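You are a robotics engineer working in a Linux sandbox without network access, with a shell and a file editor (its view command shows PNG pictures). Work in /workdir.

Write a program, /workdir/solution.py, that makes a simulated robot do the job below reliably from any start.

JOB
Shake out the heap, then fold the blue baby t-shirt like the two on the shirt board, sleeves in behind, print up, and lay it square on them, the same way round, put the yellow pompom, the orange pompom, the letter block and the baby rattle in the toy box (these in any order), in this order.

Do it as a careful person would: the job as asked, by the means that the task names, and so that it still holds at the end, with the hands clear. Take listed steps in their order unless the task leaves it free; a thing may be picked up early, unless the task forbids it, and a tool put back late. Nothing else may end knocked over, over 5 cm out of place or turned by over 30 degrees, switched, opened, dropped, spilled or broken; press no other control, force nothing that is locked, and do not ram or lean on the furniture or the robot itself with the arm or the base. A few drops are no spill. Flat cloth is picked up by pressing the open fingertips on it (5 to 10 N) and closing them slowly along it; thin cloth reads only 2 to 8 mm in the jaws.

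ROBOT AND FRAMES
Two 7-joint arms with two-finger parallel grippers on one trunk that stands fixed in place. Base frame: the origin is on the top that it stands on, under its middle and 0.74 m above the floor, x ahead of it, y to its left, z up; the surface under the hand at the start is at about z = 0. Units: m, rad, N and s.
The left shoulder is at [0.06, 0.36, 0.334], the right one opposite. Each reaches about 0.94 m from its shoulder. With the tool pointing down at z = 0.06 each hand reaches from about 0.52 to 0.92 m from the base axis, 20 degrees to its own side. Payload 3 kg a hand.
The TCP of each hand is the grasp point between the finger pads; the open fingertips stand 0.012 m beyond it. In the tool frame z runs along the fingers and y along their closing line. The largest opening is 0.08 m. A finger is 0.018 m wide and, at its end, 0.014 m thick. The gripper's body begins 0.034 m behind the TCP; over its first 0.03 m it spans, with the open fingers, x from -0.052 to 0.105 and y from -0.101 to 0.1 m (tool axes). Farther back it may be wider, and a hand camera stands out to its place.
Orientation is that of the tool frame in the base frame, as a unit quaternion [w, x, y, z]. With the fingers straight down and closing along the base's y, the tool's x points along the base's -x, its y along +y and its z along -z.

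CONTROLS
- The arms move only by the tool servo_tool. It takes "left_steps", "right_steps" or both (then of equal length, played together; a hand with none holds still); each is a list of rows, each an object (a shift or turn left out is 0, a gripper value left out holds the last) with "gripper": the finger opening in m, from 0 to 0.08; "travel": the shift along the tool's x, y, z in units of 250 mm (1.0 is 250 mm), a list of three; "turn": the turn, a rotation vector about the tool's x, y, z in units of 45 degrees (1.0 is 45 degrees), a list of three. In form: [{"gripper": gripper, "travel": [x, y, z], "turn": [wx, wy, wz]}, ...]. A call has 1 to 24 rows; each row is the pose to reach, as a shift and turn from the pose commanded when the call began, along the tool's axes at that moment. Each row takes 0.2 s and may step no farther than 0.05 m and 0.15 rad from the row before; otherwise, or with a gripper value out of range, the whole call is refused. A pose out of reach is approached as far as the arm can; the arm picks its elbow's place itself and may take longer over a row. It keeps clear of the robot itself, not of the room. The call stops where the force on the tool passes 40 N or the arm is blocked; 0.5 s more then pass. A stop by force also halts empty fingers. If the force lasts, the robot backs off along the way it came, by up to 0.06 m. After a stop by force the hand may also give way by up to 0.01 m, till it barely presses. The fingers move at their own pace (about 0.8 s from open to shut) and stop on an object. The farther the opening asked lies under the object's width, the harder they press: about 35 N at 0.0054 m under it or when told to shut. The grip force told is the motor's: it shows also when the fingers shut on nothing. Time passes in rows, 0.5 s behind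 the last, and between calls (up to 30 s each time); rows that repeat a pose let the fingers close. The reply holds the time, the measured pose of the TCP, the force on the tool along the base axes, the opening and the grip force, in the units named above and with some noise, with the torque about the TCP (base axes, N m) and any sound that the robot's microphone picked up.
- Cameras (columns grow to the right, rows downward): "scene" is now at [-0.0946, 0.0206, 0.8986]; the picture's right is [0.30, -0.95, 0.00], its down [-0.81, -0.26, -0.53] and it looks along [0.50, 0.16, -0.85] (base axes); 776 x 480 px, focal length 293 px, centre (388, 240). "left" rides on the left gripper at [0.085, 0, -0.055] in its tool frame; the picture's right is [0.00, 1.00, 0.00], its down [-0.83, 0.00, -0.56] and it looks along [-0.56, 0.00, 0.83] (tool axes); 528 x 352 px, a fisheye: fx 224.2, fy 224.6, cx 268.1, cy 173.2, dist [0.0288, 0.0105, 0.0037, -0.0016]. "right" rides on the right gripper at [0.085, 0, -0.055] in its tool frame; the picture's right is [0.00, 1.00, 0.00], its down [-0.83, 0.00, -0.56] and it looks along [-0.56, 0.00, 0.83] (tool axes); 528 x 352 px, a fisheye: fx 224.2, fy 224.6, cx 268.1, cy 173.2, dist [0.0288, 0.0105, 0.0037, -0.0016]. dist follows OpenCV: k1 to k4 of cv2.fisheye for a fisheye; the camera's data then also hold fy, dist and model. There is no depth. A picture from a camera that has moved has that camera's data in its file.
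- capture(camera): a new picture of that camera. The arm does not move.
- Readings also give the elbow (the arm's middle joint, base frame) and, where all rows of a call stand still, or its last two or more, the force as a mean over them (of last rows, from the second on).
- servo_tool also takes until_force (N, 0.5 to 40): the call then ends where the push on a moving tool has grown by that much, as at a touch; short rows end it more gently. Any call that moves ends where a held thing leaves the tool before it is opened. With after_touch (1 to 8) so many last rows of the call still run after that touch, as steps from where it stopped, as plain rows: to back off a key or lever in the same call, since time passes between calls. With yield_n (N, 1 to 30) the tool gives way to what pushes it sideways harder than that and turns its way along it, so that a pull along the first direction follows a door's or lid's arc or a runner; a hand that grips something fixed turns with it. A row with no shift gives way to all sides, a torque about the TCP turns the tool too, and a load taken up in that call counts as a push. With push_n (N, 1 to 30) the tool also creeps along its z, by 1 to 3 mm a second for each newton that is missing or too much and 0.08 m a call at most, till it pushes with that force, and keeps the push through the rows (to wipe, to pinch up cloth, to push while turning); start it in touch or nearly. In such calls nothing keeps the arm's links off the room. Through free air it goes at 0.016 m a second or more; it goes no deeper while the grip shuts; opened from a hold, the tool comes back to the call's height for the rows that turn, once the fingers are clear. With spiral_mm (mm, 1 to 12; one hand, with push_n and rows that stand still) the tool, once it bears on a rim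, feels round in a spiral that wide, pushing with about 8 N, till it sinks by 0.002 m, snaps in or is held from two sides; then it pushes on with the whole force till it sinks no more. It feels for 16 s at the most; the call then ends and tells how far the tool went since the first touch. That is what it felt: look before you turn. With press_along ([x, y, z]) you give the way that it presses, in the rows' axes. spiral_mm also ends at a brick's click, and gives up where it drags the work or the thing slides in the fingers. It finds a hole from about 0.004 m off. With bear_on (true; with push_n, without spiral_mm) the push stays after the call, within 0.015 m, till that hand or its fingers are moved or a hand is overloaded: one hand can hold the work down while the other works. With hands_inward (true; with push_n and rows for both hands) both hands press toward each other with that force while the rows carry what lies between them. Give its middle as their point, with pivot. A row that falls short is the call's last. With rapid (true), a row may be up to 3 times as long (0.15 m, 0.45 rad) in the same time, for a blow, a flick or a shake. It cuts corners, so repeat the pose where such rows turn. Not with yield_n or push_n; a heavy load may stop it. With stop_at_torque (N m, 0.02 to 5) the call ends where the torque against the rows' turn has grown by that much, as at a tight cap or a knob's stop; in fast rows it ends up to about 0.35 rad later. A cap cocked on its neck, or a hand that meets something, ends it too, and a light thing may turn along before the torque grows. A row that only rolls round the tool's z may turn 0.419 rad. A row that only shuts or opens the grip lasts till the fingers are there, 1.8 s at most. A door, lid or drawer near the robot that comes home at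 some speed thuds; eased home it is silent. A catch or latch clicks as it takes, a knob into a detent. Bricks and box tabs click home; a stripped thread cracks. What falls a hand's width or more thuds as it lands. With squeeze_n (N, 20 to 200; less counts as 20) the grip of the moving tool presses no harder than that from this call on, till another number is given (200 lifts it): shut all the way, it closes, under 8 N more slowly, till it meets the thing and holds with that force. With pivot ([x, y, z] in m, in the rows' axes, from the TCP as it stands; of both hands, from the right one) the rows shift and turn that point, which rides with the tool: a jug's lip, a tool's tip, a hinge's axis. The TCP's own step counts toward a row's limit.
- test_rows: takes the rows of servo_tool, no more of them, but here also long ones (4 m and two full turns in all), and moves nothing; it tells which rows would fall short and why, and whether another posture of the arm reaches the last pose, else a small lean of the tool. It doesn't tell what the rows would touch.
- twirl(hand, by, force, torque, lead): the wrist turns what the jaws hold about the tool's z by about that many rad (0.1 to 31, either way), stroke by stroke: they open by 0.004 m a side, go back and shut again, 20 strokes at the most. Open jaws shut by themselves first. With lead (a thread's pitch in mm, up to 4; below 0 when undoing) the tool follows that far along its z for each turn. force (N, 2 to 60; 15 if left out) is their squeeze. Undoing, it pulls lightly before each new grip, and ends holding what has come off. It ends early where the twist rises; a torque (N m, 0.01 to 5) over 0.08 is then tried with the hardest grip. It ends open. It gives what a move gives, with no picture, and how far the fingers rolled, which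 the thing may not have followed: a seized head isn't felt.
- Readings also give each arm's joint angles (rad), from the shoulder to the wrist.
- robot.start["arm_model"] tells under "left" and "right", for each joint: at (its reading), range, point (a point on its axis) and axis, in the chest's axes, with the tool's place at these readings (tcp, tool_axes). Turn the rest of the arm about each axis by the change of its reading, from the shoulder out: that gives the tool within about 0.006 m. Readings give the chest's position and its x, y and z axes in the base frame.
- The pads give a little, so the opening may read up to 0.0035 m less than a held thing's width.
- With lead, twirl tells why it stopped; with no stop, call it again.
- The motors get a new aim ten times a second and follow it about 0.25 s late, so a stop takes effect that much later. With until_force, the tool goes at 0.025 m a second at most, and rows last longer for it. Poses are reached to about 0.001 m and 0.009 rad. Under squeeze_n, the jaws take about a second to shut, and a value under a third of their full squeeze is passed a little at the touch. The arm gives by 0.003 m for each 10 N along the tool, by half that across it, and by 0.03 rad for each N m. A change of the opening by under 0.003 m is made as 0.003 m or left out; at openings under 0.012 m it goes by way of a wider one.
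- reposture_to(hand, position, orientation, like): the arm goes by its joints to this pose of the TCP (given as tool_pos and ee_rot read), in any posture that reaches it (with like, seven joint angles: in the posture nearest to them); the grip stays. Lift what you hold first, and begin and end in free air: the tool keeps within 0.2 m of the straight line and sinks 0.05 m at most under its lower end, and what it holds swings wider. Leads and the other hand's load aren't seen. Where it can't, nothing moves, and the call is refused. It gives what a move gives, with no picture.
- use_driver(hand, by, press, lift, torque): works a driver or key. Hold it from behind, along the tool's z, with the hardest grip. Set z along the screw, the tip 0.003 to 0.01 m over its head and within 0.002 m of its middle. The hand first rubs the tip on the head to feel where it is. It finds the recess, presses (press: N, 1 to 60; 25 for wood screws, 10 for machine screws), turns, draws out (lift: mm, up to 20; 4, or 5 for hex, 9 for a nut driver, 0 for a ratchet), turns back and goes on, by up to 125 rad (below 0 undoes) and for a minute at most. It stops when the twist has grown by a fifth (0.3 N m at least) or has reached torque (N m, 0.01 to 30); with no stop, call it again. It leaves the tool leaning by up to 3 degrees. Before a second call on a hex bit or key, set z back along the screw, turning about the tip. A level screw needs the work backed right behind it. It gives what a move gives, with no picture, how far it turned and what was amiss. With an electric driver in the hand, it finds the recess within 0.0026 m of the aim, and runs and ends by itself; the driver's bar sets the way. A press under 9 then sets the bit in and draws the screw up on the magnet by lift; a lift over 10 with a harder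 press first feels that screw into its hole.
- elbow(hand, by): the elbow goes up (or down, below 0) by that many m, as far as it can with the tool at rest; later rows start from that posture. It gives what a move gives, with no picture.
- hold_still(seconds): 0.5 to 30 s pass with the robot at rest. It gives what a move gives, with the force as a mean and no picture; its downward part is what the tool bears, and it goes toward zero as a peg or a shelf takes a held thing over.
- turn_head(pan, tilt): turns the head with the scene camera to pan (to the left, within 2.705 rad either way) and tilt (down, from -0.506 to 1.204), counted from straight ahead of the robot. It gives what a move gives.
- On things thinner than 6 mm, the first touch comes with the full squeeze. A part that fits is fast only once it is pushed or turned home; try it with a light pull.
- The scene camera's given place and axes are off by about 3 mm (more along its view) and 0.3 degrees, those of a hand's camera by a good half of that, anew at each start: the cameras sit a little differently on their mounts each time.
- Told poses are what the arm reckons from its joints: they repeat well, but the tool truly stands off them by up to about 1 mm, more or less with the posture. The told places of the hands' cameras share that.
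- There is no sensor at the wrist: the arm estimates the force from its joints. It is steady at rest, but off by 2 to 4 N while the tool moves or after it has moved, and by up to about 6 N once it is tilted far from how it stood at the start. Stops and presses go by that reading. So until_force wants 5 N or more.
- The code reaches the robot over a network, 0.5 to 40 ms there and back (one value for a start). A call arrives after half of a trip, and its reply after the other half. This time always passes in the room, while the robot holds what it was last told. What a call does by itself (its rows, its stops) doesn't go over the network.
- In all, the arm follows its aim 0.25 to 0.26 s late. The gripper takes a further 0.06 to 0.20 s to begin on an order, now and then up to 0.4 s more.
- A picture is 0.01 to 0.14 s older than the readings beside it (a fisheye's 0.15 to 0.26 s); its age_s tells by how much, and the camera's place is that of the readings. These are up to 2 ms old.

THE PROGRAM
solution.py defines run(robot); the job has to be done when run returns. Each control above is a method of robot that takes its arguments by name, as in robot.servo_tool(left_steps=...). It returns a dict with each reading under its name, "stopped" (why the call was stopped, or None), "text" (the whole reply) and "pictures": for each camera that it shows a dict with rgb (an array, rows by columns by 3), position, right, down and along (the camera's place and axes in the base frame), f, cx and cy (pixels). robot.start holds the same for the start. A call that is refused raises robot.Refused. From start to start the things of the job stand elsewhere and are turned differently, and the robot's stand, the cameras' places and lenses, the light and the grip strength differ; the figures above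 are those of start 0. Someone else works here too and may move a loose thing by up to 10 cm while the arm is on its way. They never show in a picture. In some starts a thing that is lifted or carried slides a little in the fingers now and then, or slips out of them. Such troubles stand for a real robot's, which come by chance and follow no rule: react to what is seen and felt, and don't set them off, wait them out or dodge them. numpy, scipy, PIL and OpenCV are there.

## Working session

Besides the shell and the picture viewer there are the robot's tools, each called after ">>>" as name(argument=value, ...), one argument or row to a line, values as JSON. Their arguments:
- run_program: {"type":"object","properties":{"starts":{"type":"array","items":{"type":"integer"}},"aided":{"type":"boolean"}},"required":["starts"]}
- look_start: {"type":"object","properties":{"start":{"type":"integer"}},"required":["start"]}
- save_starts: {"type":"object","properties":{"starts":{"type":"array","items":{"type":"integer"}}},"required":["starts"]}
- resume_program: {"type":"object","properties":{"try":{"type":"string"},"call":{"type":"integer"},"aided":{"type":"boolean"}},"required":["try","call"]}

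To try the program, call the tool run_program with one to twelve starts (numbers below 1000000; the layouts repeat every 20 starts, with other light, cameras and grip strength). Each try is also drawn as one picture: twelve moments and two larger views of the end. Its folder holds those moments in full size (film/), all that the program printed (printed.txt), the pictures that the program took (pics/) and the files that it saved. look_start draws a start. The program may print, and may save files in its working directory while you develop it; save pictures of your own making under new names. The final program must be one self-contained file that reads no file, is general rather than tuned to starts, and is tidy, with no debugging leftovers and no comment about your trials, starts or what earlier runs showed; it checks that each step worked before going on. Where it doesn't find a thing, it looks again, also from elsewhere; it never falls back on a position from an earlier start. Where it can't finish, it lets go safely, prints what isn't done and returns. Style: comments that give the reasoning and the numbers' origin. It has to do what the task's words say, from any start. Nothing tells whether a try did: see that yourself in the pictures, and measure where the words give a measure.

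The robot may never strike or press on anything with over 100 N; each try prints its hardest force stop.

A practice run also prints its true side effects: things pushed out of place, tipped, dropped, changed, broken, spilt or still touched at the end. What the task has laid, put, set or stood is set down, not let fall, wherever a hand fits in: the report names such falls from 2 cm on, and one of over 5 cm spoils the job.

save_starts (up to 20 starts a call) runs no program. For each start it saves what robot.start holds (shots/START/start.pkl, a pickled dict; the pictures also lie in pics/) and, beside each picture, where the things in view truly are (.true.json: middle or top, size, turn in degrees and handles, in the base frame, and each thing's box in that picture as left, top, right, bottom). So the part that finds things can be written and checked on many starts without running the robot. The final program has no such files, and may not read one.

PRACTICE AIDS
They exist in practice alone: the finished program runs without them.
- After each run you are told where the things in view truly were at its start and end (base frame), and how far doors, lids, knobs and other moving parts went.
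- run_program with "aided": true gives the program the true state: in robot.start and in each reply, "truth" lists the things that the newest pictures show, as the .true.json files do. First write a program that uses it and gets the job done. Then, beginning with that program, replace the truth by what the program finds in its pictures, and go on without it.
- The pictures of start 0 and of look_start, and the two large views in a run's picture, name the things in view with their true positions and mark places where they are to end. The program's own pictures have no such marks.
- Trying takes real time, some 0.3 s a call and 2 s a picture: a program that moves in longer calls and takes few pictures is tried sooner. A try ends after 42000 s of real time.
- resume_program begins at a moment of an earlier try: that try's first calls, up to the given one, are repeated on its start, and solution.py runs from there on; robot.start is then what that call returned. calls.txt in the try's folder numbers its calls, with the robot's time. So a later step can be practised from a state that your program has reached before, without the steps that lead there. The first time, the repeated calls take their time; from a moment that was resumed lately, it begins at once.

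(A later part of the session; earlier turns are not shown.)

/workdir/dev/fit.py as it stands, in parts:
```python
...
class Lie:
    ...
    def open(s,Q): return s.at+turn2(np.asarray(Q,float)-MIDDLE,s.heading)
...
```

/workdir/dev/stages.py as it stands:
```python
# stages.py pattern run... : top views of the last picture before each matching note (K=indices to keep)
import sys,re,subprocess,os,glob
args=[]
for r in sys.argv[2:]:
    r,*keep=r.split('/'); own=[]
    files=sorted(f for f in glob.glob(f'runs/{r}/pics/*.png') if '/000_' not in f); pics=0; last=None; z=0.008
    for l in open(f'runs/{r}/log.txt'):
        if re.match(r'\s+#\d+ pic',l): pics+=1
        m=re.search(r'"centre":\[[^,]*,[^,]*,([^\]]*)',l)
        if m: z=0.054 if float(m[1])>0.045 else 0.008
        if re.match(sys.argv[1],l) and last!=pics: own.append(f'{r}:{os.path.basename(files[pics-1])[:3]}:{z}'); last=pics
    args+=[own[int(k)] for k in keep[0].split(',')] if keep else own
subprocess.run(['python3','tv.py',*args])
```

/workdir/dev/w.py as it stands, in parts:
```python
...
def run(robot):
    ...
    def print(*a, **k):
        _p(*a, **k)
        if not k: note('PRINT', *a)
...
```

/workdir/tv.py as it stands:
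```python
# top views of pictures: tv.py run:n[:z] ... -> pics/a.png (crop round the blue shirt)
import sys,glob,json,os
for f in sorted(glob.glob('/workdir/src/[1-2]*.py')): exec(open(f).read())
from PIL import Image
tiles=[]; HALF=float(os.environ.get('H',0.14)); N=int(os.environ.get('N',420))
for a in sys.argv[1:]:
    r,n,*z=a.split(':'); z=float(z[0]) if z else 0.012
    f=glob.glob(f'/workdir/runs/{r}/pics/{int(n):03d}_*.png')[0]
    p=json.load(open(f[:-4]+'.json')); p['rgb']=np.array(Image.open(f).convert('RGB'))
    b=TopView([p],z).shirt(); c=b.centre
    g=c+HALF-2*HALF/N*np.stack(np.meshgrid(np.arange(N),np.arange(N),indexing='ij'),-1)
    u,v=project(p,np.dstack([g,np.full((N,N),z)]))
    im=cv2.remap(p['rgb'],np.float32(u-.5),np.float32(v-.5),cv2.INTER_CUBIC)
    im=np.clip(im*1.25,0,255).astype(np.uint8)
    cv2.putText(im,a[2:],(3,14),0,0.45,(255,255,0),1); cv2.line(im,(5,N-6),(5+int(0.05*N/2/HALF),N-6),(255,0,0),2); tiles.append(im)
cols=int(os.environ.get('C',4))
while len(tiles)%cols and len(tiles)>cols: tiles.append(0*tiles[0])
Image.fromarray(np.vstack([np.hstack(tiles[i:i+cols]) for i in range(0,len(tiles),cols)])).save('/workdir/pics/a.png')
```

>>> run_program(
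  starts=[22,25,31,35,36,37],
)

```text
start 22: the program ran to its end; ended at 873 s after 547 calls; force stops 0; side effects: none; picture: runs/046_start22/film.png
truly, at the start (base frame, m): blue baby t-shirt middle [0.416, 0.024, 0.034], its own corners (two of the hem, then the upper outer ends) [[0.455, -0.024, 0.002], [0.44, 0.005, 0.002], [0.467, 0.102, 0.006], [0.326, -0.014, 0.001]], the middle of its top edge [0.373, 0.103, 0.007], 23% lying open; pompom middle [0.204, 0.305, 0.028], turned -90.0 degrees; toy box top [0.429, 0.255, 0.01], turned -90.0 degrees; pompom middle [0.204, 0.21, 0.028], turned -90.0 degrees; letter block middle [0.294, 0.317, 0.024], turned -82.0 degrees; baby rattle middle [0.278, 0.227, 0.021], turned 83.0 degrees; light switch rocker middle [0.736, 0.5, 0.453], turned to 7.0 degrees (shut -7.0, open 7.0); sewing tub middle [0.629, 0.28, 0.035], turned -90.0 degrees; toy box middle [0.429, 0.255, 0.031], turned -90.0 degrees
truly, at the end (base frame, m): blue baby t-shirt middle [0.393, -0.337, 0.06], its own corners (two of the hem, then the upper outer ends) [[0.438, -0.328, 0.062], [0.451, -0.332, 0.058], [0.425, -0.359, 0.054], [0.391, -0.292, 0.055]], the middle of its top edge [0.486, -0.322, 0.063], 27% lying open; pompom middle [0.433, 0.245, 0.033], turned -131.0 degrees; toy box top [0.427, 0.256, 0.01], turned -89.0 degrees; pompom middle [0.377, 0.283, 0.033], turned -179.0 degrees; letter block middle [0.421, 0.311, 0.028], turned -91.0 degrees; baby rattle middle [0.426, 0.217, 0.025], turned 0.0 degrees; toy box middle [0.427, 0.256, 0.031], turned -89.0 degrees; toy board middle [0.339, 0.255, 0.003], turned -90.0 degrees; folded baby t-shirt middle [0.4, -0.343, 0.036], turned -81.0 degrees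; folded baby t-shirt middle [0.407, -0.335, 0.016], turned -82.0 degrees; shirt board middle [0.403, -0.341, 0.003], turned -82.0 degrees; sewing tub middle [0.629, 0.28, 0.035], turned -90.0 degrees; light switch rocker middle [0.736, 0.5, 0.453], turned to 7.0 degrees (shut -7.0, open 7.0)
truly, parts that move: light switch rocker turns from -7 (shut) to 7 (open) degrees: 7 at the start, 7 to 7 on the way, 7 at the end
Not done with the shirt: the shirt does not lie neatly folded on the pile.

start 25: the program ran to its end; ended at 835 s after 543 calls; force stops 0; side effects: none; picture: runs/046_start25/film.png
truly, at the start (base frame, m): blue baby t-shirt middle [0.416, -0.076, 0.034], its own corners (two of the hem, then the upper outer ends) [[0.455, -0.124, 0.002], [0.44, -0.095, 0.002], [0.467, 0.003, 0.006], [0.326, -0.114, 0.001]], the middle of its top edge [0.373, 0.003, 0.007], 23% lying open; pompom middle [0.197, 0.217, 0.028], turned -95.0 degrees; toy box top [0.416, 0.146, 0.01], turned -95.0 degrees; pompom middle [0.194, 0.131, 0.028], turned -85.0 degrees; letter block middle [0.288, 0.22, 0.024], turned -87.0 degrees; baby rattle middle [0.278, 0.117, 0.021], turned -101.0 degrees; light switch rocker middle [0.735, 0.4, 0.453], turned to 7.0 degrees (shut -7.0, open 7.0); toy box middle [0.416, 0.146, 0.031], turned -95.0 degrees; sewing tub middle [0.629, 0.18, 0.035], turned -90.0 degrees; toy board middle [0.327, 0.154, 0.003], turned -95.0 degrees; door lever middle [0.772, 0.762, 0.281], turned to -0.0 degrees (shut 0.0, open 40.0)
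truly, at the end (base frame, m): blue baby t-shirt middle [0.427, -0.511, 0.056], its own corners (two of the hem, then the upper outer ends) [[0.494, -0.44, 0.058], [0.459, -0.593, 0.053], [0.476, -0.494, 0.056], [0.429, -0.535, 0.051]], the middle of its top edge [0.519, -0.522, 0.028], 33% lying open; pompom middle [0.454, 0.169, 0.032], turned 169.0 degrees; toy box top [0.417, 0.146, 0.01], turned -95.0 degrees; pompom middle [0.377, 0.173, 0.032], turned 180.0 degrees; letter block middle [0.416, 0.204, 0.028], turned -96.0 degrees; baby rattle middle [0.414, 0.105, 0.025], turned 174.0 degrees; folded baby t-shirt middle [0.422, -0.519, 0.036], turned -95.0 degrees; folded baby t-shirt middle [0.427, -0.523, 0.016], turned -96.0 degrees; shirt board middle [0.426, -0.517, 0.003], turned -96.0 degrees; toy box middle [0.417, 0.146, 0.031], turned -95.0 degrees; toy board middle [0.327, 0.154, 0.003], turned -95.0 degrees; light switch rocker middle [0.735, 0.4, 0.453], turned to 7.0 degrees (shut -7.0, open 7.0); sewing tub middle [0.629, 0.18, 0.035], turned -90.0 degrees
truly, parts that move: light switch rocker turns from -7 (shut) to 7 (open) degrees: 7 at the start, 7 to 7 on the way, 7 at the end; door lever turns from 0 (shut) to 40 (open) degrees: -0 at the start, -0 to -0 on the way, -0 at the end

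start 31: the program ran to its end; ended at 543 s after 363 calls; force stops 1, the hardest at 41 N; side effects: none; picture: runs/046_start31/film.png
truly, at the start (base frame, m): blue baby t-shirt middle [0.446, -0.085, 0.03], its own corners (two of the hem, then the upper outer ends) [[0.431, -0.057, 0.001], [0.494, -0.032, 0.002], [0.523, -0.051, 0.001], [0.384, -0.138, 0.001]], the middle of its top edge [0.482, -0.073, 0.034], 22% lying open; pompom middle [0.248, 0.172, 0.028], turned -90.0 degrees; toy box top [0.473, 0.12, 0.01], turned -90.0 degrees; pompom middle [0.248, 0.077, 0.028], turned -90.0 degrees; letter block middle [0.338, 0.183, 0.024], turned -82.0 degrees; baby rattle middle [0.338, 0.079, 0.021], turned -96.0 degrees; toy box middle [0.473, 0.12, 0.031], turned -90.0 degrees; light switch rocker middle [0.785, 0.4, 0.453], turned to 7.0 degrees (shut -7.0, open 7.0); sewing tub middle [0.676, 0.172, 0.035], turned -91.0 degrees; toy board middle [0.383, 0.121, 0.003], turned -90.0 degrees
truly, at the end (base frame, m): blue baby t-shirt middle [0.398, -0.537, 0.058], its own corners (two of the hem, then the upper outer ends) [[0.446, -0.487, 0.061], [0.495, -0.556, 0.055], [0.386, -0.493, 0.071], [0.372, -0.483, 0.055]], the middle of its top edge [0.469, -0.479, 0.061], 29% lying open; pompom middle [0.514, 0.143, 0.032], turned 180.0 degrees; toy box top [0.473, 0.121, 0.01], turned -90.0 degrees; pompom middle [0.426, 0.14, 0.032], turned 179.0 degrees; letter block middle [0.466, 0.176, 0.028], turned -90.0 degrees; baby rattle middle [0.475, 0.076, 0.025], turned -180.0 degrees; folded baby t-shirt middle [0.423, -0.533, 0.036], turned -62.0 degrees; folded baby t-shirt middle [0.427, -0.525, 0.016], turned -64.0 degrees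; shirt board middle [0.423, -0.53, 0.003], turned -62.0 degrees; toy box middle [0.473, 0.121, 0.031], turned -90.0 degrees; toy board middle [0.383, 0.121, 0.003], turned -90.0 degrees; light switch rocker middle [0.785, 0.4, 0.453], turned to 7.0 degrees (shut -7.0, open 7.0); sewing tub middle [0.676, 0.172, 0.035], turned -91.0 degrees
truly, parts that move: light switch rocker turns from -7 (shut) to 7 (open) degrees: 7 at the start, 7 to 7 on the way, 7 at the end

start 35: the program ran to its end; ended at 1240 s after 736 calls; force stops 0; side effects: none; picture: runs/046_start35/film.png
truly, at the start (base frame, m): blue baby t-shirt middle [0.462, 0.026, 0.03], its own corners (two of the hem, then the upper outer ends) [[0.477, -0.003, 0.001], [0.414, -0.028, 0.002], [0.385, -0.009, 0.001], [0.524, 0.078, 0.002]], the middle of its top edge [0.426, 0.013, 0.034], 22% lying open; pompom middle [0.241, 0.29, 0.028], turned -93.0 degrees; toy box top [0.464, 0.23, 0.01], turned -93.0 degrees; pompom middle [0.237, 0.195, 0.028], turned -93.0 degrees; letter block middle [0.332, 0.298, 0.024], turned -85.0 degrees; baby rattle middle [0.327, 0.194, 0.021], turned -99.0 degrees; toy box middle [0.464, 0.23, 0.031], turned -93.0 degrees; sewing tub middle [0.678, 0.234, 0.035], turned -89.0 degrees; toy board middle [0.374, 0.234, 0.003], turned -93.0 degrees; light switch rocker middle [0.786, 0.5, 0.453], turned to 7.0 degrees (shut -7.0, open 7.0)
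truly, at the end (base frame, m): blue baby t-shirt middle [0.412, -0.442, 0.059], its own corners (two of the hem, then the upper outer ends) [[0.485, -0.43, 0.057], [0.445, -0.508, 0.054], [0.425, -0.473, 0.051], [0.432, -0.41, 0.054]], the middle of its top edge [0.499, -0.48, 0.048], 30% lying open; pompom middle [0.501, 0.249, 0.032], turned 154.0 degrees; toy box top [0.464, 0.23, 0.01], turned -93.0 degrees; pompom middle [0.421, 0.253, 0.032], turned 172.0 degrees; letter block middle [0.459, 0.284, 0.028], turned -4.0 degrees; baby rattle middle [0.464, 0.185, 0.025], turned 176.0 degrees; folded baby t-shirt middle [0.419, -0.445, 0.036], turned -115.0 degrees; folded baby t-shirt middle [0.423, -0.45, 0.016], turned -117.0 degrees; shirt board middle [0.424, -0.444, 0.003], turned -116.0 degrees; toy box middle [0.464, 0.23, 0.031], turned -93.0 degrees; toy board middle [0.374, 0.234, 0.003], turned -93.0 degrees; sewing tub middle [0.678, 0.234, 0.035], turned -89.0 degrees
truly, parts that move: light switch rocker turns from -7 (shut) to 7 (open) degrees: 7 at the start, 7 to 7 on the way, 7 at the end

start 36: the program ran to its end; ended at 879 s after 551 calls; force stops 1, the hardest at 50 N; side effects: none; picture: runs/046_start36/film.png
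truly, at the start (base frame, m): blue baby t-shirt middle [0.446, -0.035, 0.03], its own corners (two of the hem, then the upper outer ends) [[0.431, -0.007, 0.001], [0.494, 0.018, 0.002], [0.523, -0.001, 0.001], [0.384, -0.088, 0.002]], the middle of its top edge [0.482, -0.023, 0.034], 22% lying open; pompom middle [0.254, 0.255, 0.028], turned -90.0 degrees; toy box top [0.479, 0.205, 0.01], turned -90.0 degrees; pompom middle [0.254, 0.16, 0.028], turned -90.0 degrees; letter block middle [0.334, 0.256, 0.024], turned -36.0 degrees; baby rattle middle [0.344, 0.163, 0.021], turned -96.0 degrees; toy box middle [0.479, 0.205, 0.031], turned -90.0 degrees; sewing tub middle [0.679, 0.23, 0.035], turned -90.0 degrees; toy board middle [0.389, 0.205, 0.003], turned -90.0 degrees; light switch rocker middle [0.785, 0.45, 0.453], turned to 7.0 degrees (shut -7.0, open 7.0)
truly, at the end (base frame, m): blue baby t-shirt middle [0.356, -0.427, 0.06], its own corners (two of the hem, then the upper outer ends) [[0.434, -0.442, 0.06], [0.414, -0.484, 0.06], [0.334, -0.452, 0.056], [0.377, -0.376, 0.055]], the middle of its top edge [0.429, -0.469, 0.05], 26% lying open; pompom middle [0.518, 0.233, 0.032], turned -171.0 degrees; toy box top [0.479, 0.206, 0.01], turned -90.0 degrees; pompom middle [0.432, 0.235, 0.032], turned 180.0 degrees; letter block middle [0.472, 0.263, 0.028], turned -1.0 degrees; baby rattle middle [0.482, 0.166, 0.025], turned 180.0 degrees; folded baby t-shirt middle [0.353, -0.427, 0.036], turned -116.0 degrees; folded baby t-shirt middle [0.357, -0.432, 0.016], turned -117.0 degrees; shirt board middle [0.357, -0.426, 0.003], turned -117.0 degrees; toy board middle [0.389, 0.205, 0.003], turned -90.0 degrees; toy box middle [0.479, 0.206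, 0.031], turned -90.0 degrees; sewing tub middle [0.679, 0.23, 0.035], turned -90.0 degrees; light switch rocker middle [0.785, 0.45, 0.453], turned to 7.0 degrees (shut -7.0, open 7.0)
truly, parts that move: light switch rocker turns from -7 (shut) to 7 (open) degrees: 7 at the start, 7 to 7 on the way, 7 at the end

start 37: the program ran to its end; ended at 696 s after 433 calls; force stops 1, the hardest at 46 N; side effects: none; picture: runs/046_start37/film.png
truly, at the start (base frame, m): blue baby t-shirt middle [0.466, -0.026, 0.034], its own corners (two of the hem, then the upper outer ends) [[0.505, -0.074, 0.002], [0.49, -0.045, 0.002], [0.517, 0.053, 0.006], [0.376, -0.064, 0.001]], the middle of its top edge [0.423, 0.053, 0.007], 23% lying open; pompom middle [0.242, 0.197, 0.028], turned -139.0 degrees; toy box top [0.468, 0.163, 0.01], turned -90.0 degrees; pompom middle [0.243, 0.118, 0.028], turned -90.0 degrees; letter block middle [0.332, 0.225, 0.024], turned -82.0 degrees; baby rattle middle [0.333, 0.121, 0.021], turned -96.0 degrees; light switch rocker middle [0.785, 0.45, 0.453], turned to 7.0 degrees (shut -7.0, open 7.0); sewing tub middle [0.672, 0.233, 0.035], turned -91.0 degrees; toy box middle [0.468, 0.163, 0.031], turned -90.0 degrees; toy board middle [0.378, 0.163, 0.003], turned -90.0 degrees
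truly, at the end (base frame, m): blue baby t-shirt middle [0.446, -0.429, 0.058], its own corners (two of the hem, then the upper outer ends) [[0.516, -0.4, 0.054], [0.483, -0.495, 0.054], [0.475, -0.435, 0.051], [0.461, -0.367, 0.056]], the middle of its top edge [0.536, -0.447, 0.033], 31% lying open; pompom middle [0.508, 0.187, 0.032], turned 134.0 degrees; toy box top [0.468, 0.164, 0.01], turned -90.0 degrees; pompom middle [0.429, 0.183, 0.032], turned -180.0 degrees; letter block middle [0.461, 0.217, 0.028], turned -90.0 degrees; baby rattle middle [0.472, 0.12, 0.025], turned 180.0 degrees; folded baby t-shirt middle [0.44, -0.437, 0.036], turned -103.0 degrees; folded baby t-shirt middle [0.445, -0.446, 0.016], turned -104.0 degrees; shirt board middle [0.444, -0.436, 0.003], turned -103.0 degrees; toy box middle [0.468, 0.164, 0.031], turned -90.0 degrees; toy board middle [0.378, 0.163, 0.003], turned -90.0 degrees; sewing tub middle [0.672, 0.233, 0.035], turned -91.0 degrees; light switch rocker middle [0.785, 0.45, 0.453], turned to 7.0 degrees (shut -7.0, open 7.0)
truly, parts that move: light switch rocker turns from -7 (shut) to 7 (open) degrees: 7 at the start, 7 to 7 on the way, 7 at the end
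```

```bash
cd /workdir; for s in 22 25 31 35 36 37; do echo "=== $s"; grep '^open_out\|^close\|^strip\|^bundle\|^over\|SETBACK\|^hop\|^again\|PRINT\|END\|FAILED' runs/046_start$s/log.txt | cut -c1-150; done
```

```text
=== 22
open_out: area 0.025 shown 0.14 flat False up False holds [] at [ 0.353 -0.019] 236.0
open_out: area 0.0647 shown 0.55 flat False up True holds [1, 3] at [ 0.352 -0.135] 44.0
open_out: area 0.0893 shown 0.76 flat True up False holds [0, 1, 3] at [ 0.418 -0.15 ] 224.0
close: flat False area 0.086 [ 0.415 -0.153] 223.8 costs [0.0, 0.0, 0.0, 0.0]
open_out: area 0.0931 shown 0.81 flat True up False holds [0, 1, 2] at [ 0.414 -0.146] 210.0
close: flat True area 0.0903 [ 0.412 -0.148] 211.4 costs [0.003, 0.0, 0.0, 0.0]
strip [ 0.415 -0.147] 210.4 sides [0.333 0.154] fill 0.96
bundle [ 0.509 -0.096] 31.6 sides [0.172 0.157] fill 0.98 duck [-0.029  0.006] 671 grips [ 0.033  0.067  0.033 -0.064]
bundle [ 0.509 -0.096] 31.2 sides [0.173 0.157] fill 0.97 duck [-0.029  0.005] 672 grips [ 0.033  0.068  0.033 -0.064]
hop to [ 0.429 -0.352] -0.0 leans [0.24, 0.32, 0.24, 0.32] costs [0.013 0.013]
SETBACK the shirt is not where it was left
bundle [ 0.509 -0.096] 31.4 sides [0.172 0.157] fill 0.98 duck [-0.029  0.006] 673 grips [ 0.033  0.067  0.033 -0.064]
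bundle [ 0.51  -0.096] 31.4 sides [0.173 0.157] fill 0.97 duck [-0.029  0.006] 672 grips [ 0.033  0.068  0.033 -0.064]
hop to [ 0.43  -0.351] -1.0 leans [0.24, 0.32, 0.24, 0.32] costs [0.013 0.013]
SETBACK the shirt is not where it was left
bundle [ 0.509 -0.097] 31.4 sides [0.172 0.157] fill 0.98 duck [-0.029  0.005] 668 grips [ 0.033  0.068  0.033 -0.064]
bundle [ 0.51  -0.096] 31.4 sides [0.173 0.158] fill 0.97 duck [-0.029  0.005] 674 grips [ 0.032  0.068  0.032 -0.064]
hop to [ 0.429 -0.352] -0.0 leans [0.24, 0.32, 0.24, 0.32] costs [0.013 0.013]
SETBACK the shirt is not where it was left
bundle [ 0.51  -0.097] 31.4 sides [0.172 0.157] fill 0.98 duck [-0.029  0.005] 661 grips [ 0.033  0.067  0.033 -0.064]
bundle [ 0.509 -0.097] 31.3 sides [0.172 0.157] fill 0.97 duck [-0.029  0.005] 657 grips [ 0.033  0.067  0.033 -0.064]
hop to [ 0.429 -0.351] -0.0 leans [0.32, 0.24, 0.24, 0.32] costs [0.013 0.013]
SETBACK the shirt is not where it was left
bundle [ 0.51  -0.096] 31.3 sides [0.172 0.157] fill 0.98 duck [-0.029  0.005] 673 grips [ 0.033  0.068  0.033 -0.064]
bundle [ 0.51  -0.096] 31.6 sides [0.172 0.158] fill 0.97 duck [-0.029  0.006] 668 grips [ 0.033  0.068  0.033 -0.064]
hop to [ 0.431 -0.352] -0.0 leans [0.32, 0.24, 0.24, 0.32] costs [0.013 0.013]
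SETBACK the shirt is not where it was left
bundle [ 0.509 -0.096] 31.3 sides [0.173 0.157] fill 0.98 duck [-0.029  0.006] 671 grips [ 0.033  0.068  0.033 -0.064]
SETBACK the folded shirt does not come to lie square on the pile
open_out: area 0.0269 shown 0.24 flat False up False holds [] at [0.507 0.003] 121.0
open_out: area 0.0671 shown 0.53 flat False up False holds [0, 2, 3] at [ 0.326 -0.11 ] 198.0
open_out: area 0.0902 shown 0.74 flat True up False holds [0, 1, 2] at [ 0.417 -0.149] 213.0
close: flat True area 0.087 [ 0.414 -0.149] 212.2 costs [0.003, 0.0, 0.0, 0.0]
strip [ 0.417 -0.151] 211.8 sides [0.327 0.147] fill 0.93
bundle [ 0.499 -0.096] 32.2 sides [0.162 0.146] fill 0.95 duck [-0.031  0.006] 656 grips [ 0.034  0.06   0.034 -0.06 ]
bundle [ 0.5   -0.096] 32.1 sides [0.162 0.146] fill 0.95 duck [-0.031  0.006] 655 grips [ 0.034  0.06   0.034 -0.06 ]
hop to [ 0.428 -0.359] 1.0 leans [0.32, 0.24, 0.24, 0.32] costs [0.014 0.014]
bundle [ 0.432 -0.361] 1.5 sides [0.174 0.144] fill 0.97 duck [-0.029  0.005] 664 grips [ 0.032  0.059  0.032 -0.061]
over [-0.005 -0.008  0.002 -0.011] turn 0.8
SETBACK the shirt is not folded neatly
SETBACK the cloth is not in the jaws
PRINT Not done with the shirt: the shirt does not lie neatly folded on the pile.
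END
=== 25
open_out: area 0.0243 shown 0.18 flat False up False holds [] at [ 0.487 -0.169] 177.0
open_out: area 0.0651 shown 0.59 flat False up True holds [1, 3] at [ 0.331 -0.303] 44.0
open_out: area 0.0883 shown 0.64 flat True up False holds [0, 1, 3] at [ 0.364 -0.253] 196.0
close: flat True area 0.0877 [ 0.359 -0.249] 195.6 costs [0.024, 0.0, 0.0, 0.0]
SETBACK the shirt is not where it was left
open_out: area 0.0719 shown 0.55 flat False up False holds [3] at [ 0.366 -0.257] 198.0
open_out: area 0.0882 shown 0.74 flat False up False holds [0, 1, 3] at [ 0.341 -0.166] 329.0
close: flat False area 0.0875 [ 0.335 -0.162] 329.3 costs [0.09, 0.027, 0.012, 0.146]
open_out: area 0.0924 shown 0.77 flat True up False holds [0, 1, 2, 3] at [ 0.451 -0.226] 38.0
close: flat True area 0.0921 [ 0.446 -0.224] 38.0 costs [0.0, 0.007, 0.0, 0.0]
strip [ 0.442 -0.227] 39.3 sides [0.334 0.16 ] fill 0.99
strip [ 0.435 -0.218] 32.6 sides [0.33  0.164] fill 0.98
SETBACK there is no room for the hand at the edge of the shirt
strip [ 0.435 -0.216] 32.5 sides [0.329 0.164] fill 0.98
SETBACK there is no room for the hand at the edge of the shirt
strip [ 0.435 -0.217] 32.6 sides [0.329 0.164] fill 0.98
SETBACK there is no room for the hand at the edge of the shirt
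strip [ 0.435 -0.217] 32.6 sides [0.33  0.164] fill 0.98
SETBACK the shirt did not fold across
open_out: area 0.0531 shown 0.32 flat False up False holds [0] at [ 0.47  -0.255] 34.0
open_out: area 0.0758 shown 0.62 flat False up False holds [3] at [ 0.281 -0.214] 120.0
open_out: area 0.0864 shown 0.71 flat False up False holds [1, 3] at [ 0.418 -0.231] 59.0
close: flat False area 0.0859 [ 0.413 -0.229] 58.3 costs [0.0, 0.058, 0.008, 0.0]
open_out: area 0.0934 shown 0.81 flat True up False holds [0, 1, 2, 3] at [ 0.451 -0.219] 40.0
close: flat True area 0.0934 [ 0.446 -0.215] 40.0 costs [0.0, 0.007, 0.0, 0.0]
strip [ 0.441 -0.219] 40.1 sides [0.335 0.155] fill 0.99
bundle [ 0.36  -0.291] 224.1 sides [0.178 0.177] fill 0.93 duck [-0.032  0.005] 712 grips [ 0.03   0.069  0.03  -0.063]
bundle [ 0.421 -0.212] 302.9 sides [0.177 0.178] fill 0.93 duck [-0.031  0.005] 684 grips [ 0.031  0.07   0.031 -0.062]
bundle [ 0.457 -0.165] 348.7 sides [0.177 0.178] fill 0.93 duck [-0.03   0.006] 690 grips [ 0.031  0.071  0.031 -0.061]
bundle [ 0.457 -0.165] 349.4 sides [0.177 0.179] fill 0.93 duck [-0.031  0.006] 684 grips [ 0.03   0.071  0.03  -0.061]
hop to [ 0.416 -0.453] -0.0 leans [0.32, 0.24, 0.32, 0.24] costs [0.013 0.013]
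bundle [ 0.42  -0.451] 358.1 sides [0.177 0.176] fill 0.93 duck [-0.016  0.009] 740 grips [ 0.031  0.066  0.031 -0.064]
over [-0.003  0.005  0.003  0.008] turn -1.7
END
=== 31
open_out: area 0.02 shown 0.13 flat False up False holds [] at [ 0.377 -0.155] 259.0
open_out: area 0.0606 shown 0.55 flat False up False holds [1, 2] at [ 0.59  -0.318] 149.0
open_out: area 0.0891 shown 0.71 flat False up False holds [0, 1, 2, 3] at [ 0.454 -0.279] 203.0
close: flat False area 0.0881 [ 0.454 -0.276] 203.7 costs [0.003, 0.0, 0.0, 0.0]
open_out: area 0.089 shown 0.82 flat True up False holds [0, 1, 2] at [ 0.476 -0.259] 198.0
close: flat True area 0.0881 [ 0.476 -0.258] 198.4 costs [0.003, 0.0, 0.0, 0.0]
strip [ 0.48  -0.261] 200.1 sides [0.329 0.143] fill 0.97
again left
bundle [ 0.569 -0.238] 19.9 sides [0.168 0.162] fill 0.91 duck [-0.041  0.011] 635 grips [ 0.035  0.067  0.035 -0.065]
bundle [ 0.431 -0.182] 8.6 sides [0.168 0.164] fill 0.91 duck [-0.041  0.01 ] 656 grips [ 0.035  0.067  0.035 -0.065]
bundle [ 0.432 -0.182] 8.6 sides [0.167 0.164] fill 0.91 duck [-0.041  0.01 ] 657 grips [ 0.036  0.067  0.036 -0.065]
hop to [ 0.393 -0.464] -1.0 leans [0.32, 0.24, 0.32, 0.24] costs [0.013 0.013]
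again left right
bundle [ 0.366 -0.465] 359.1 sides [0.167 0.162] fill 0.94 duck [-0.04   0.011] 680 grips [ 0.035  0.065  0.035 -0.067]
over [ 0.022  0.    -0.033 -0.001] turn 0.1
hop to [ 0.394 -0.464] -1.0 leans [0.32, 0.24, 0.32, 0.24] costs [0.078 0.016]
again left right
SETBACK a hand did not get down to the cloth
bundle [ 0.378 -0.466] 361.1 sides [0.168 0.165] fill 0.92 duck [-0.037  0.014] 696 grips [ 0.035  0.065  0.035 -0.067]
over [ 0.01   0.002 -0.02  -0.001] turn 2.0
END
=== 35
open_out: area 0.0209 shown 0.16 flat False up False holds [] at [ 0.573 -0.022] 113.0
open_out: area 0.0419 shown 0.29 flat False up False holds [0, 1] at [ 0.319 -0.194] 220.0
open_out: area 0.0853 shown 0.61 flat False up True holds [0, 1, 2] at [ 0.43  -0.176] 204.0
open_out: area 0.0895 shown 0.66 flat True up False holds [0, 1, 3] at [ 0.431 -0.138] 31.0
close: flat True area 0.0883 [ 0.428 -0.151] 29.5 costs [0.0, 0.003, 0.0, 0.003]
strip [ 0.425 -0.153] 30.0 sides [0.331 0.166] fill 0.91
bundle [ 0.336 -0.214] 210.7 sides [0.175 0.188] fill 0.88 duck [-0.032 -0.   ] 656 grips [ 0.032  0.065  0.032 -0.067]
SETBACK the shirt is not folded neatly
open_out: area 0.0286 shown 0.22 flat False up False holds [] at [ 0.291 -0.28 ] 208.0
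open_out: area 0.0517 shown 0.41 flat False up False holds [1] at [ 0.582 -0.205] 161.0
open_out: area 0.0913 shown 0.78 flat True up True holds [0, 1, 2, 3] at [ 0.429 -0.162] 209.0
open_out: area 0.0871 shown 0.61 flat True up False holds [0, 1, 2, 3] at [ 0.468 -0.172] 30.0
close: flat True area 0.086 [ 0.464 -0.185] 29.8 costs [0.0, 0.003, 0.0, 0.005]
strip [ 0.459 -0.19 ] 31.2 sides [0.33  0.165] fill 0.94
bundle [ 0.366 -0.25 ] 212.4 sides [0.177 0.173] fill 0.91 duck [-0.024  0.009] 675 grips [ 0.03   0.062  0.03  -0.056]
bundle [ 0.413 -0.199] 292.5 sides [0.175 0.172] fill 0.92 duck [-0.024  0.005] 692 grips [ 0.031  0.059  0.031 -0.061]
bundle [ 0.448 -0.163] 348.3 sides [0.175 0.172] fill 0.92 duck [-0.023  0.006] 701 grips [ 0.032  0.061  0.032 -0.062]
bundle [ 0.448 -0.164] 348.0 sides [0.175 0.172] fill 0.92 duck [-0.023  0.006] 701 grips [ 0.032  0.061  0.032 -0.061]
hop to [ 0.394 -0.457] 1.0 leans [0.32, 0.24, 0.32, 0.24] costs [0.014 0.014]
bundle [ 0.391 -0.449] 5.0 sides [0.173 0.192] fill 0.86 duck [-0.023  0.007] 687 grips [ 0.032  0.05   0.032 -0.065]
over [ 0.003  0.009 -0.005  0.017] turn 4.6
SETBACK the shirt is not folded neatly
open_out: area 0.023 shown 0.18 flat False up False holds [0, 1] at [0.37  0.059] 274.0
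open_out: area 0.0615 shown 0.41 flat False up False holds [1, 3] at [ 0.342 -0.19 ] 33.0
open_out: area 0.0858 shown 0.59 flat True up False holds [0, 1, 2] at [ 0.47  -0.193] 23.0
close: flat False area 0.0849 [ 0.464 -0.2  ] 23.7 costs [0.0, 0.002, 0.0, 0.022]
open_out: area 0.0866 shown 0.69 flat True up False holds [0, 1] at [ 0.432 -0.139] 29.0
close: flat True area 0.0856 [ 0.429 -0.151] 27.6 costs [0.0, 0.001, 0.0, 0.003]
strip [ 0.424 -0.155] 29.0 sides [0.331 0.15 ] fill 0.96
bundle [ 0.334 -0.202] 210.8 sides [0.169 0.153] fill 0.98 duck [-0.037  0.003] 621 grips [ 0.034  0.066  0.034 -0.064]
bundle [ 0.398 -0.182] 288.2 sides [0.171 0.158] fill 0.96 duck [-0.035  0.002] 625 grips [ 0.034  0.068  0.034 -0.064]
bundle [ 0.446 -0.164] 348.9 sides [0.169 0.159] fill 0.97 duck [-0.032  0.002] 630 grips [ 0.035  0.067  0.035 -0.065]
bundle [ 0.446 -0.164] 348.5 sides [0.169 0.159] fill 0.96 duck [-0.032  0.002] 632 grips [ 0.034  0.067  0.034 -0.065]
hop to [ 0.393 -0.455] -0.0 leans [0.32, 0.24, 0.32, 0.24] costs [0.013 0.013]
again left
bundle [ 0.388 -0.458] 3.5 sides [0.175 0.153] fill 0.99 duck [-0.025  0.001] 688 grips [ 0.031  0.063  0.031 -0.061]
over [ 0.004  0.    -0.008 -0.007] turn 3.5
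END
=== 36
open_out: area 0.0208 shown 0.13 flat False up False holds [] at [ 0.347 -0.055] 168.0
open_out: area 0.0614 shown 0.55 flat False up False holds [1, 2] at [ 0.589 -0.233] 157.0
open_out: area 0.09 shown 0.7 flat True up False holds [0, 1, 2, 3] at [ 0.433 -0.209] 209.0
close: flat True area 0.0898 [ 0.434 -0.207] 209.5 costs [0.003, 0.0, 0.0, 0.0]
SETBACK the cloth is not in the jaws
strip [ 0.44  -0.202] 208.6 sides [0.33  0.162] fill 0.98
bundle [ 0.514 -0.158] 29.7 sides [0.155 0.174] fill 0.99 duck [-0.039  0.011] 707 grips [ 0.03   0.064  0.03  -0.068]
SETBACK the shirt is not folded neatly
open_out: area 0.0265 shown 0.24 flat False up False holds [] at [ 0.524 -0.064] 120.0
open_out: area 0.049 shown 0.31 flat False up False holds [0, 2] at [ 0.315 -0.17 ] 141.0
open_out: area 0.0503 shown 0.4 flat False up False holds [2] at [ 0.403 -0.132] 112.0
open_out: area 0.0838 shown 0.43 flat False up True holds [0, 1, 3] at [ 0.509 -0.204] 128.0
SETBACK the cloth is not in the jaws
open_out: area 0.0816 shown 0.46 flat False up True holds [0, 1, 3] at [ 0.502 -0.225] 130.0
open_out: area 0.0844 shown 0.49 flat False up False holds [0, 1, 2, 3] at [ 0.378 -0.246] 169.0
close: flat False area 0.0857 [ 0.377 -0.237] 168.3 costs [0.009, 0.003, 0.0, 0.0]
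open_out: area 0.0877 shown 0.71 flat True up False holds [0, 1] at [ 0.486 -0.224] 201.0
close: flat True area 0.0888 [ 0.488 -0.218] 201.3 costs [0.0, 0.0, 0.0, 0.0]
strip [ 0.487 -0.215] 200.5 sides [0.334 0.143] fill 0.97
bundle [ 0.579 -0.182] 19.4 sides [0.17  0.148] fill 0.97 duck [-0.038  0.   ] 781 grips [ 0.034  0.063  0.034 -0.06 ]
bundle [ 0.531 -0.107] 19.6 sides [0.17 0.15] fill 0.97 duck [-0.037 -0.001] 770 grips [ 0.034  0.064  0.034 -0.06 ]
bundle [ 0.531 -0.107] 20.0 sides [0.17 0.15] fill 0.97 duck [-0.037 -0.   ] 765 grips [ 0.034  0.064  0.034 -0.06 ]
hop to [ 0.429 -0.358] 0.0 leans [0.32, 0.24, 0.32, 0.24] costs [0.013 0.013]
bundle [ 0.435 -0.362] 2.1 sides [0.167 0.147] fill 0.97 duck [-0.033  0.   ] 760 grips [ 0.036  0.062  0.036 -0.054]
over [-0.013 -0.003  0.003 -0.009] turn 2.1
END
=== 37
open_out: area 0.0251 shown 0.18 flat False up False holds [] at [ 0.534 -0.114] 177.0
open_out: area 0.0659 shown 0.55 flat False up True holds [1, 3] at [ 0.392 -0.25 ] 42.0
open_out: area 0.0894 shown 0.67 flat True up False holds [0, 1, 2, 3] at [ 0.428 -0.226] 212.0
close: flat True area 0.0886 [ 0.424 -0.224] 210.9 costs [0.003, 0.0, 0.0, 0.003]
strip [ 0.428 -0.227] 211.3 sides [0.33  0.152] fill 0.97
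bundle [ 0.509 -0.177] 27.7 sides [0.16  0.158] fill 0.98 duck [-0.039  0.008] 711 grips [ 0.033  0.067  0.033 -0.063]
SETBACK the shirt is not folded neatly
open_out: area 0.0244 shown 0.22 flat False up False holds [] at [ 0.619 -0.176] 27.0
open_out: area 0.0708 shown 0.53 flat False up False holds [0, 2, 3] at [ 0.562 -0.31 ] 352.0
open_out: area 0.088 shown 0.73 flat True up False holds [0, 1] at [ 0.427 -0.184] 27.0
close: flat True area 0.0869 [ 0.426 -0.186] 27.8 costs [0.007, 0.004, 0.0, 0.003]
strip [ 0.425 -0.188] 27.9 sides [0.331 0.151] fill 0.99
bundle [ 0.325 -0.234] 212.6 sides [0.172 0.167] fill 0.95 duck [-0.033  0.009] 586 grips [ 0.033  0.067  0.033 -0.061]
bundle [ 0.394 -0.196] 291.9 sides [0.172 0.168] fill 0.95 duck [-0.031  0.01 ] 560 grips [ 0.033  0.067  0.033 -0.062]
bundle [ 0.448 -0.161] 348.7 sides [0.173 0.167] fill 0.95 duck [-0.029  0.01 ] 562 grips [ 0.033  0.067  0.033 -0.062]
bundle [ 0.449 -0.161] 348.5 sides [0.173 0.167] fill 0.95 duck [-0.03  0.01] 558 grips [ 0.033  0.067  0.033 -0.063]
hop to [ 0.392 -0.459] 0.0 leans [0.32, 0.24, 0.32, 0.24] costs [0.013 0.013]
bundle [ 0.395 -0.457] 360.1 sides [0.174 0.162] fill 0.96 duck [-0.015  0.01 ] 703 grips [ 0.032  0.065  0.032 -0.06 ]
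over [-0.004 -0.002 -0.     0.001] turn -0.1
END
```

```bash
cd /workdir; sed -i 's/    m=re.search(r.."centre".*/&/' dev/stages.py; cat > dev/hops.py <<'E'
# hops.py run... : the bundle before and after each hop (also for unaided runs)
import sys,re,subprocess,os,glob
args=[]
for r in sys.argv[1:]:
    files=sorted(f for f in glob.glob(f'runs/{r}/pics/*.png') if '/000_' not in f); pics=0; last=None; hop=False
    for l in open(f'runs/{r}/log.txt'):
        if re.match(r'\s+#\d+ pic',l): pics+=1
        if l.startswith('bundle'):
            cur=os.path.basename(files[pics-1])[:3]
            if hop: args+=[f'{r}:{last}:0.008',f'{r}:{cur}:0.054']; hop=False
            last=cur
        if l.startswith('hop'): hop=True
print(args)
subprocess.run(['python3','tv.py',*args])
E
H=0.16 N=260 C=6 python3 dev/hops.py 046_start22 046_start25 046_start31 046_start35 046_start36 046_start37
```

```text
['046_start22:210:0.008', '046_start22:225:0.054', '046_start22:229:0.008', '046_start22:244:0.054', '046_start22:248:0.008', '046_start22:263:0.054', '046_start22:267:0.008', '046_start22:282:0.054', '046_start22:286:0.008', '046_start22:301:0.054', '046_start22:458:0.008', '046_start22:478:0.054', '046_start25:476:0.008', '046_start25:495:0.054', '046_start31:249:0.008', '046_start31:275:0.054', '046_start31:275:0.008', '046_start31:301:0.054', '046_start35:438:0.008', '046_start35:457:0.054', '046_start35:662:0.008', '046_start35:688:0.054', '046_start36:483:0.008', '046_start36:503:0.054', '046_start37:354:0.008', '046_start37:374:0.054']
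```

View /workdir/pics/a.png

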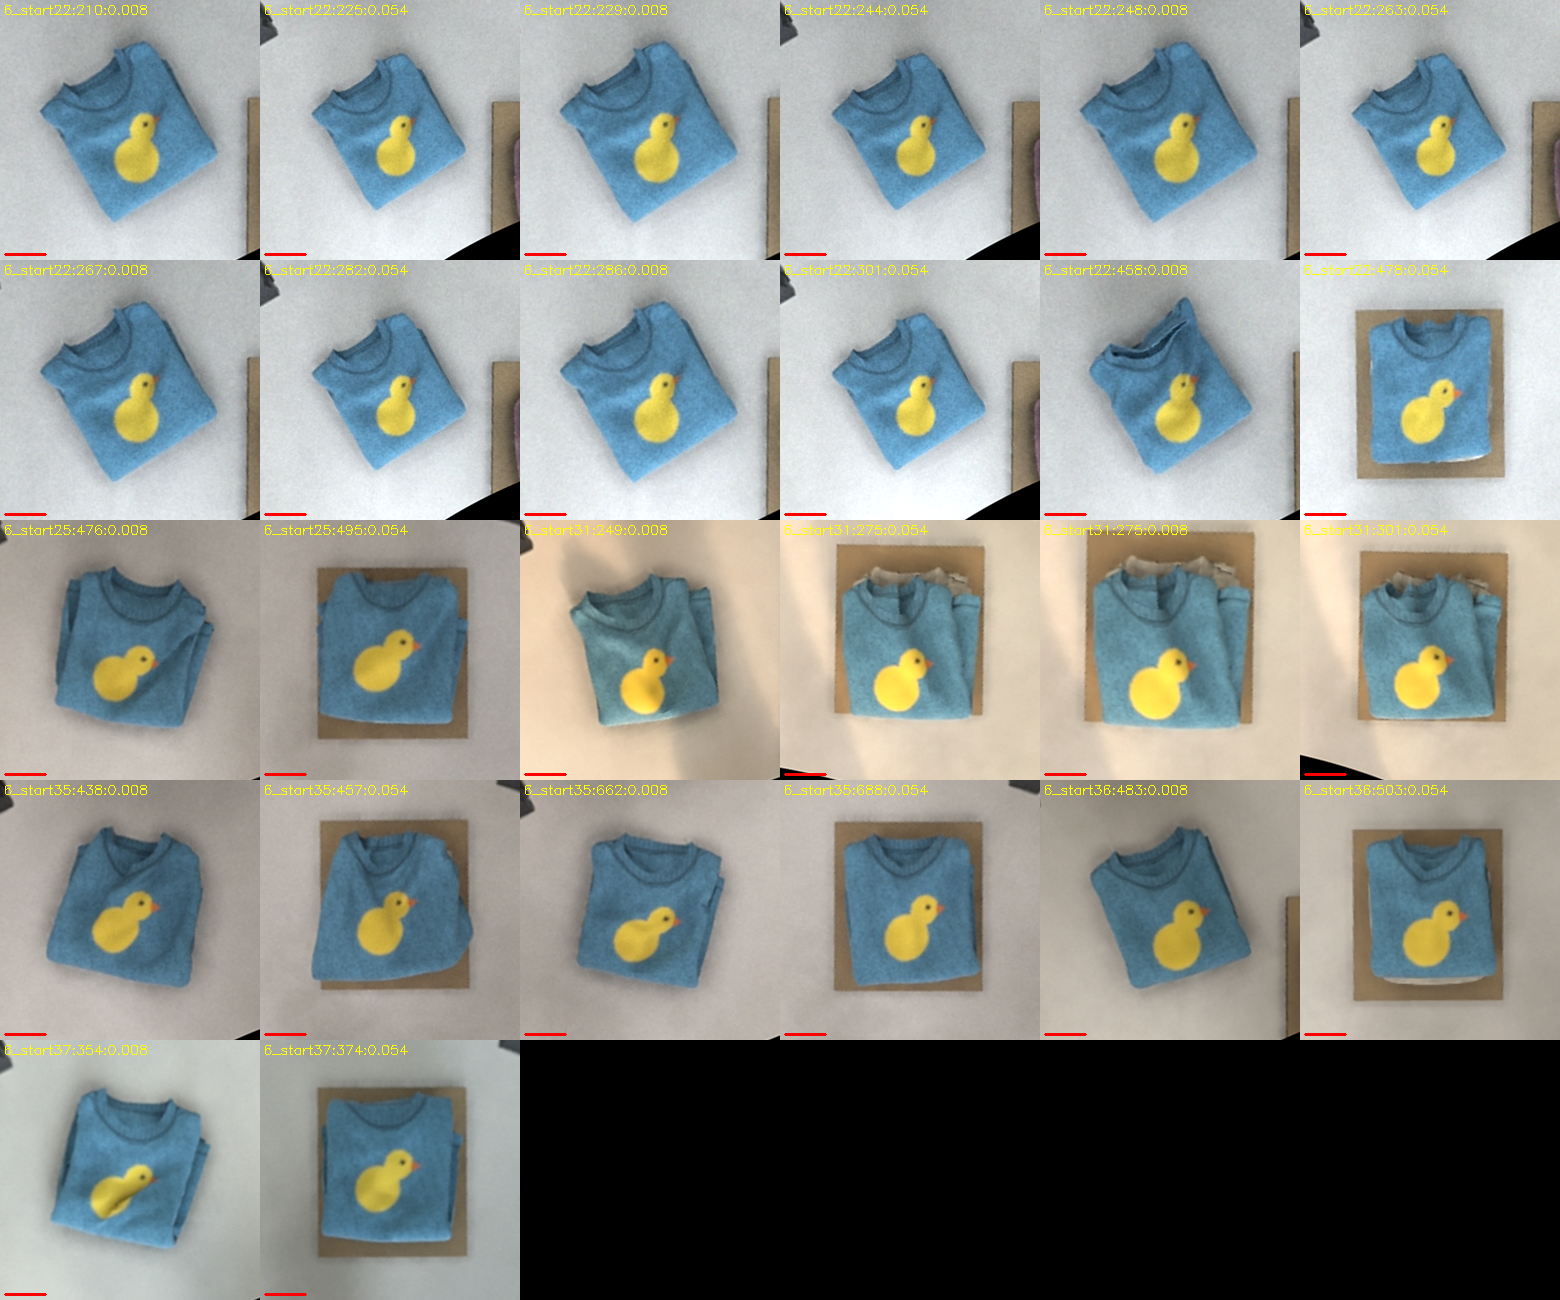

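```bash
cd /workdir; ls; wc -l src/*.py; for s in 22 25 31 35 36 37; do tail -n 2 runs/046_start$s/log.txt; done
```

```text
bak
build.sh
common.py
dev
lg.py
mock.py
mont.py
ov.py
pics
runs
sh2.py
sheet.py
shots
solution.py
src
start0
sv.py
t_arm.py
t_fit.py
t_hold.py
t_p.py
t_plan.py
t_side.py
t_things.py
tv.py
    93 src/10_head.py
   183 src/20_vision.py
    96 src/30_things.py
   237 src/40_rig.py
    91 src/50_desk.py
   155 src/52_board.py
   269 src/55_model.py
   361 src/60_shirt.py
   199 src/62_fold.py
    97 src/65_stack.py
   204 src/70_toys.py
    51 src/80_main.py
  2036 total
   #547 [5844s t=872.5] 18 l:[0.379,0.36,0.3] Fz-1 w40.6 e0.63 r:[0.418,-0.52,0.301] Fz-0 w39.8 e0.65  
END
   #543 [5963s t=835.4] 16 l:[0.38,0.36,0.3] Fz-1 w40.5 e0.63 r:[0.42,-0.52,0.3] Fz1 w40.3 e0.64  
END
   #363 [3678s t=543.4] 14 l:[0.38,0.361,0.3] Fz-1 w40.2 e0.63 r:[0.42,-0.52,0.301] Fz0 w39.7 e0.65  
END
   #736 [10760s t=1239.6] 17 l:[0.381,0.358,0.301] Fz1 w39.9 e0.63 r:[0.417,-0.52,0.297] Fz1 w39.9 e0.65  
END
   #551 [6797s t=879.5] 16 l:[0.381,0.36,0.299] Fz-1 w39.5 e0.63 r:[0.423,-0.52,0.301] Fz-1 w40.3 e0.65  
END
   #433 [5554s t=696.1] 15 l:[0.379,0.361,0.3] Fz2 w39.6 e0.63 r:[0.419,-0.52,0.302] Fz0 w40.0 e0.65  
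END
```

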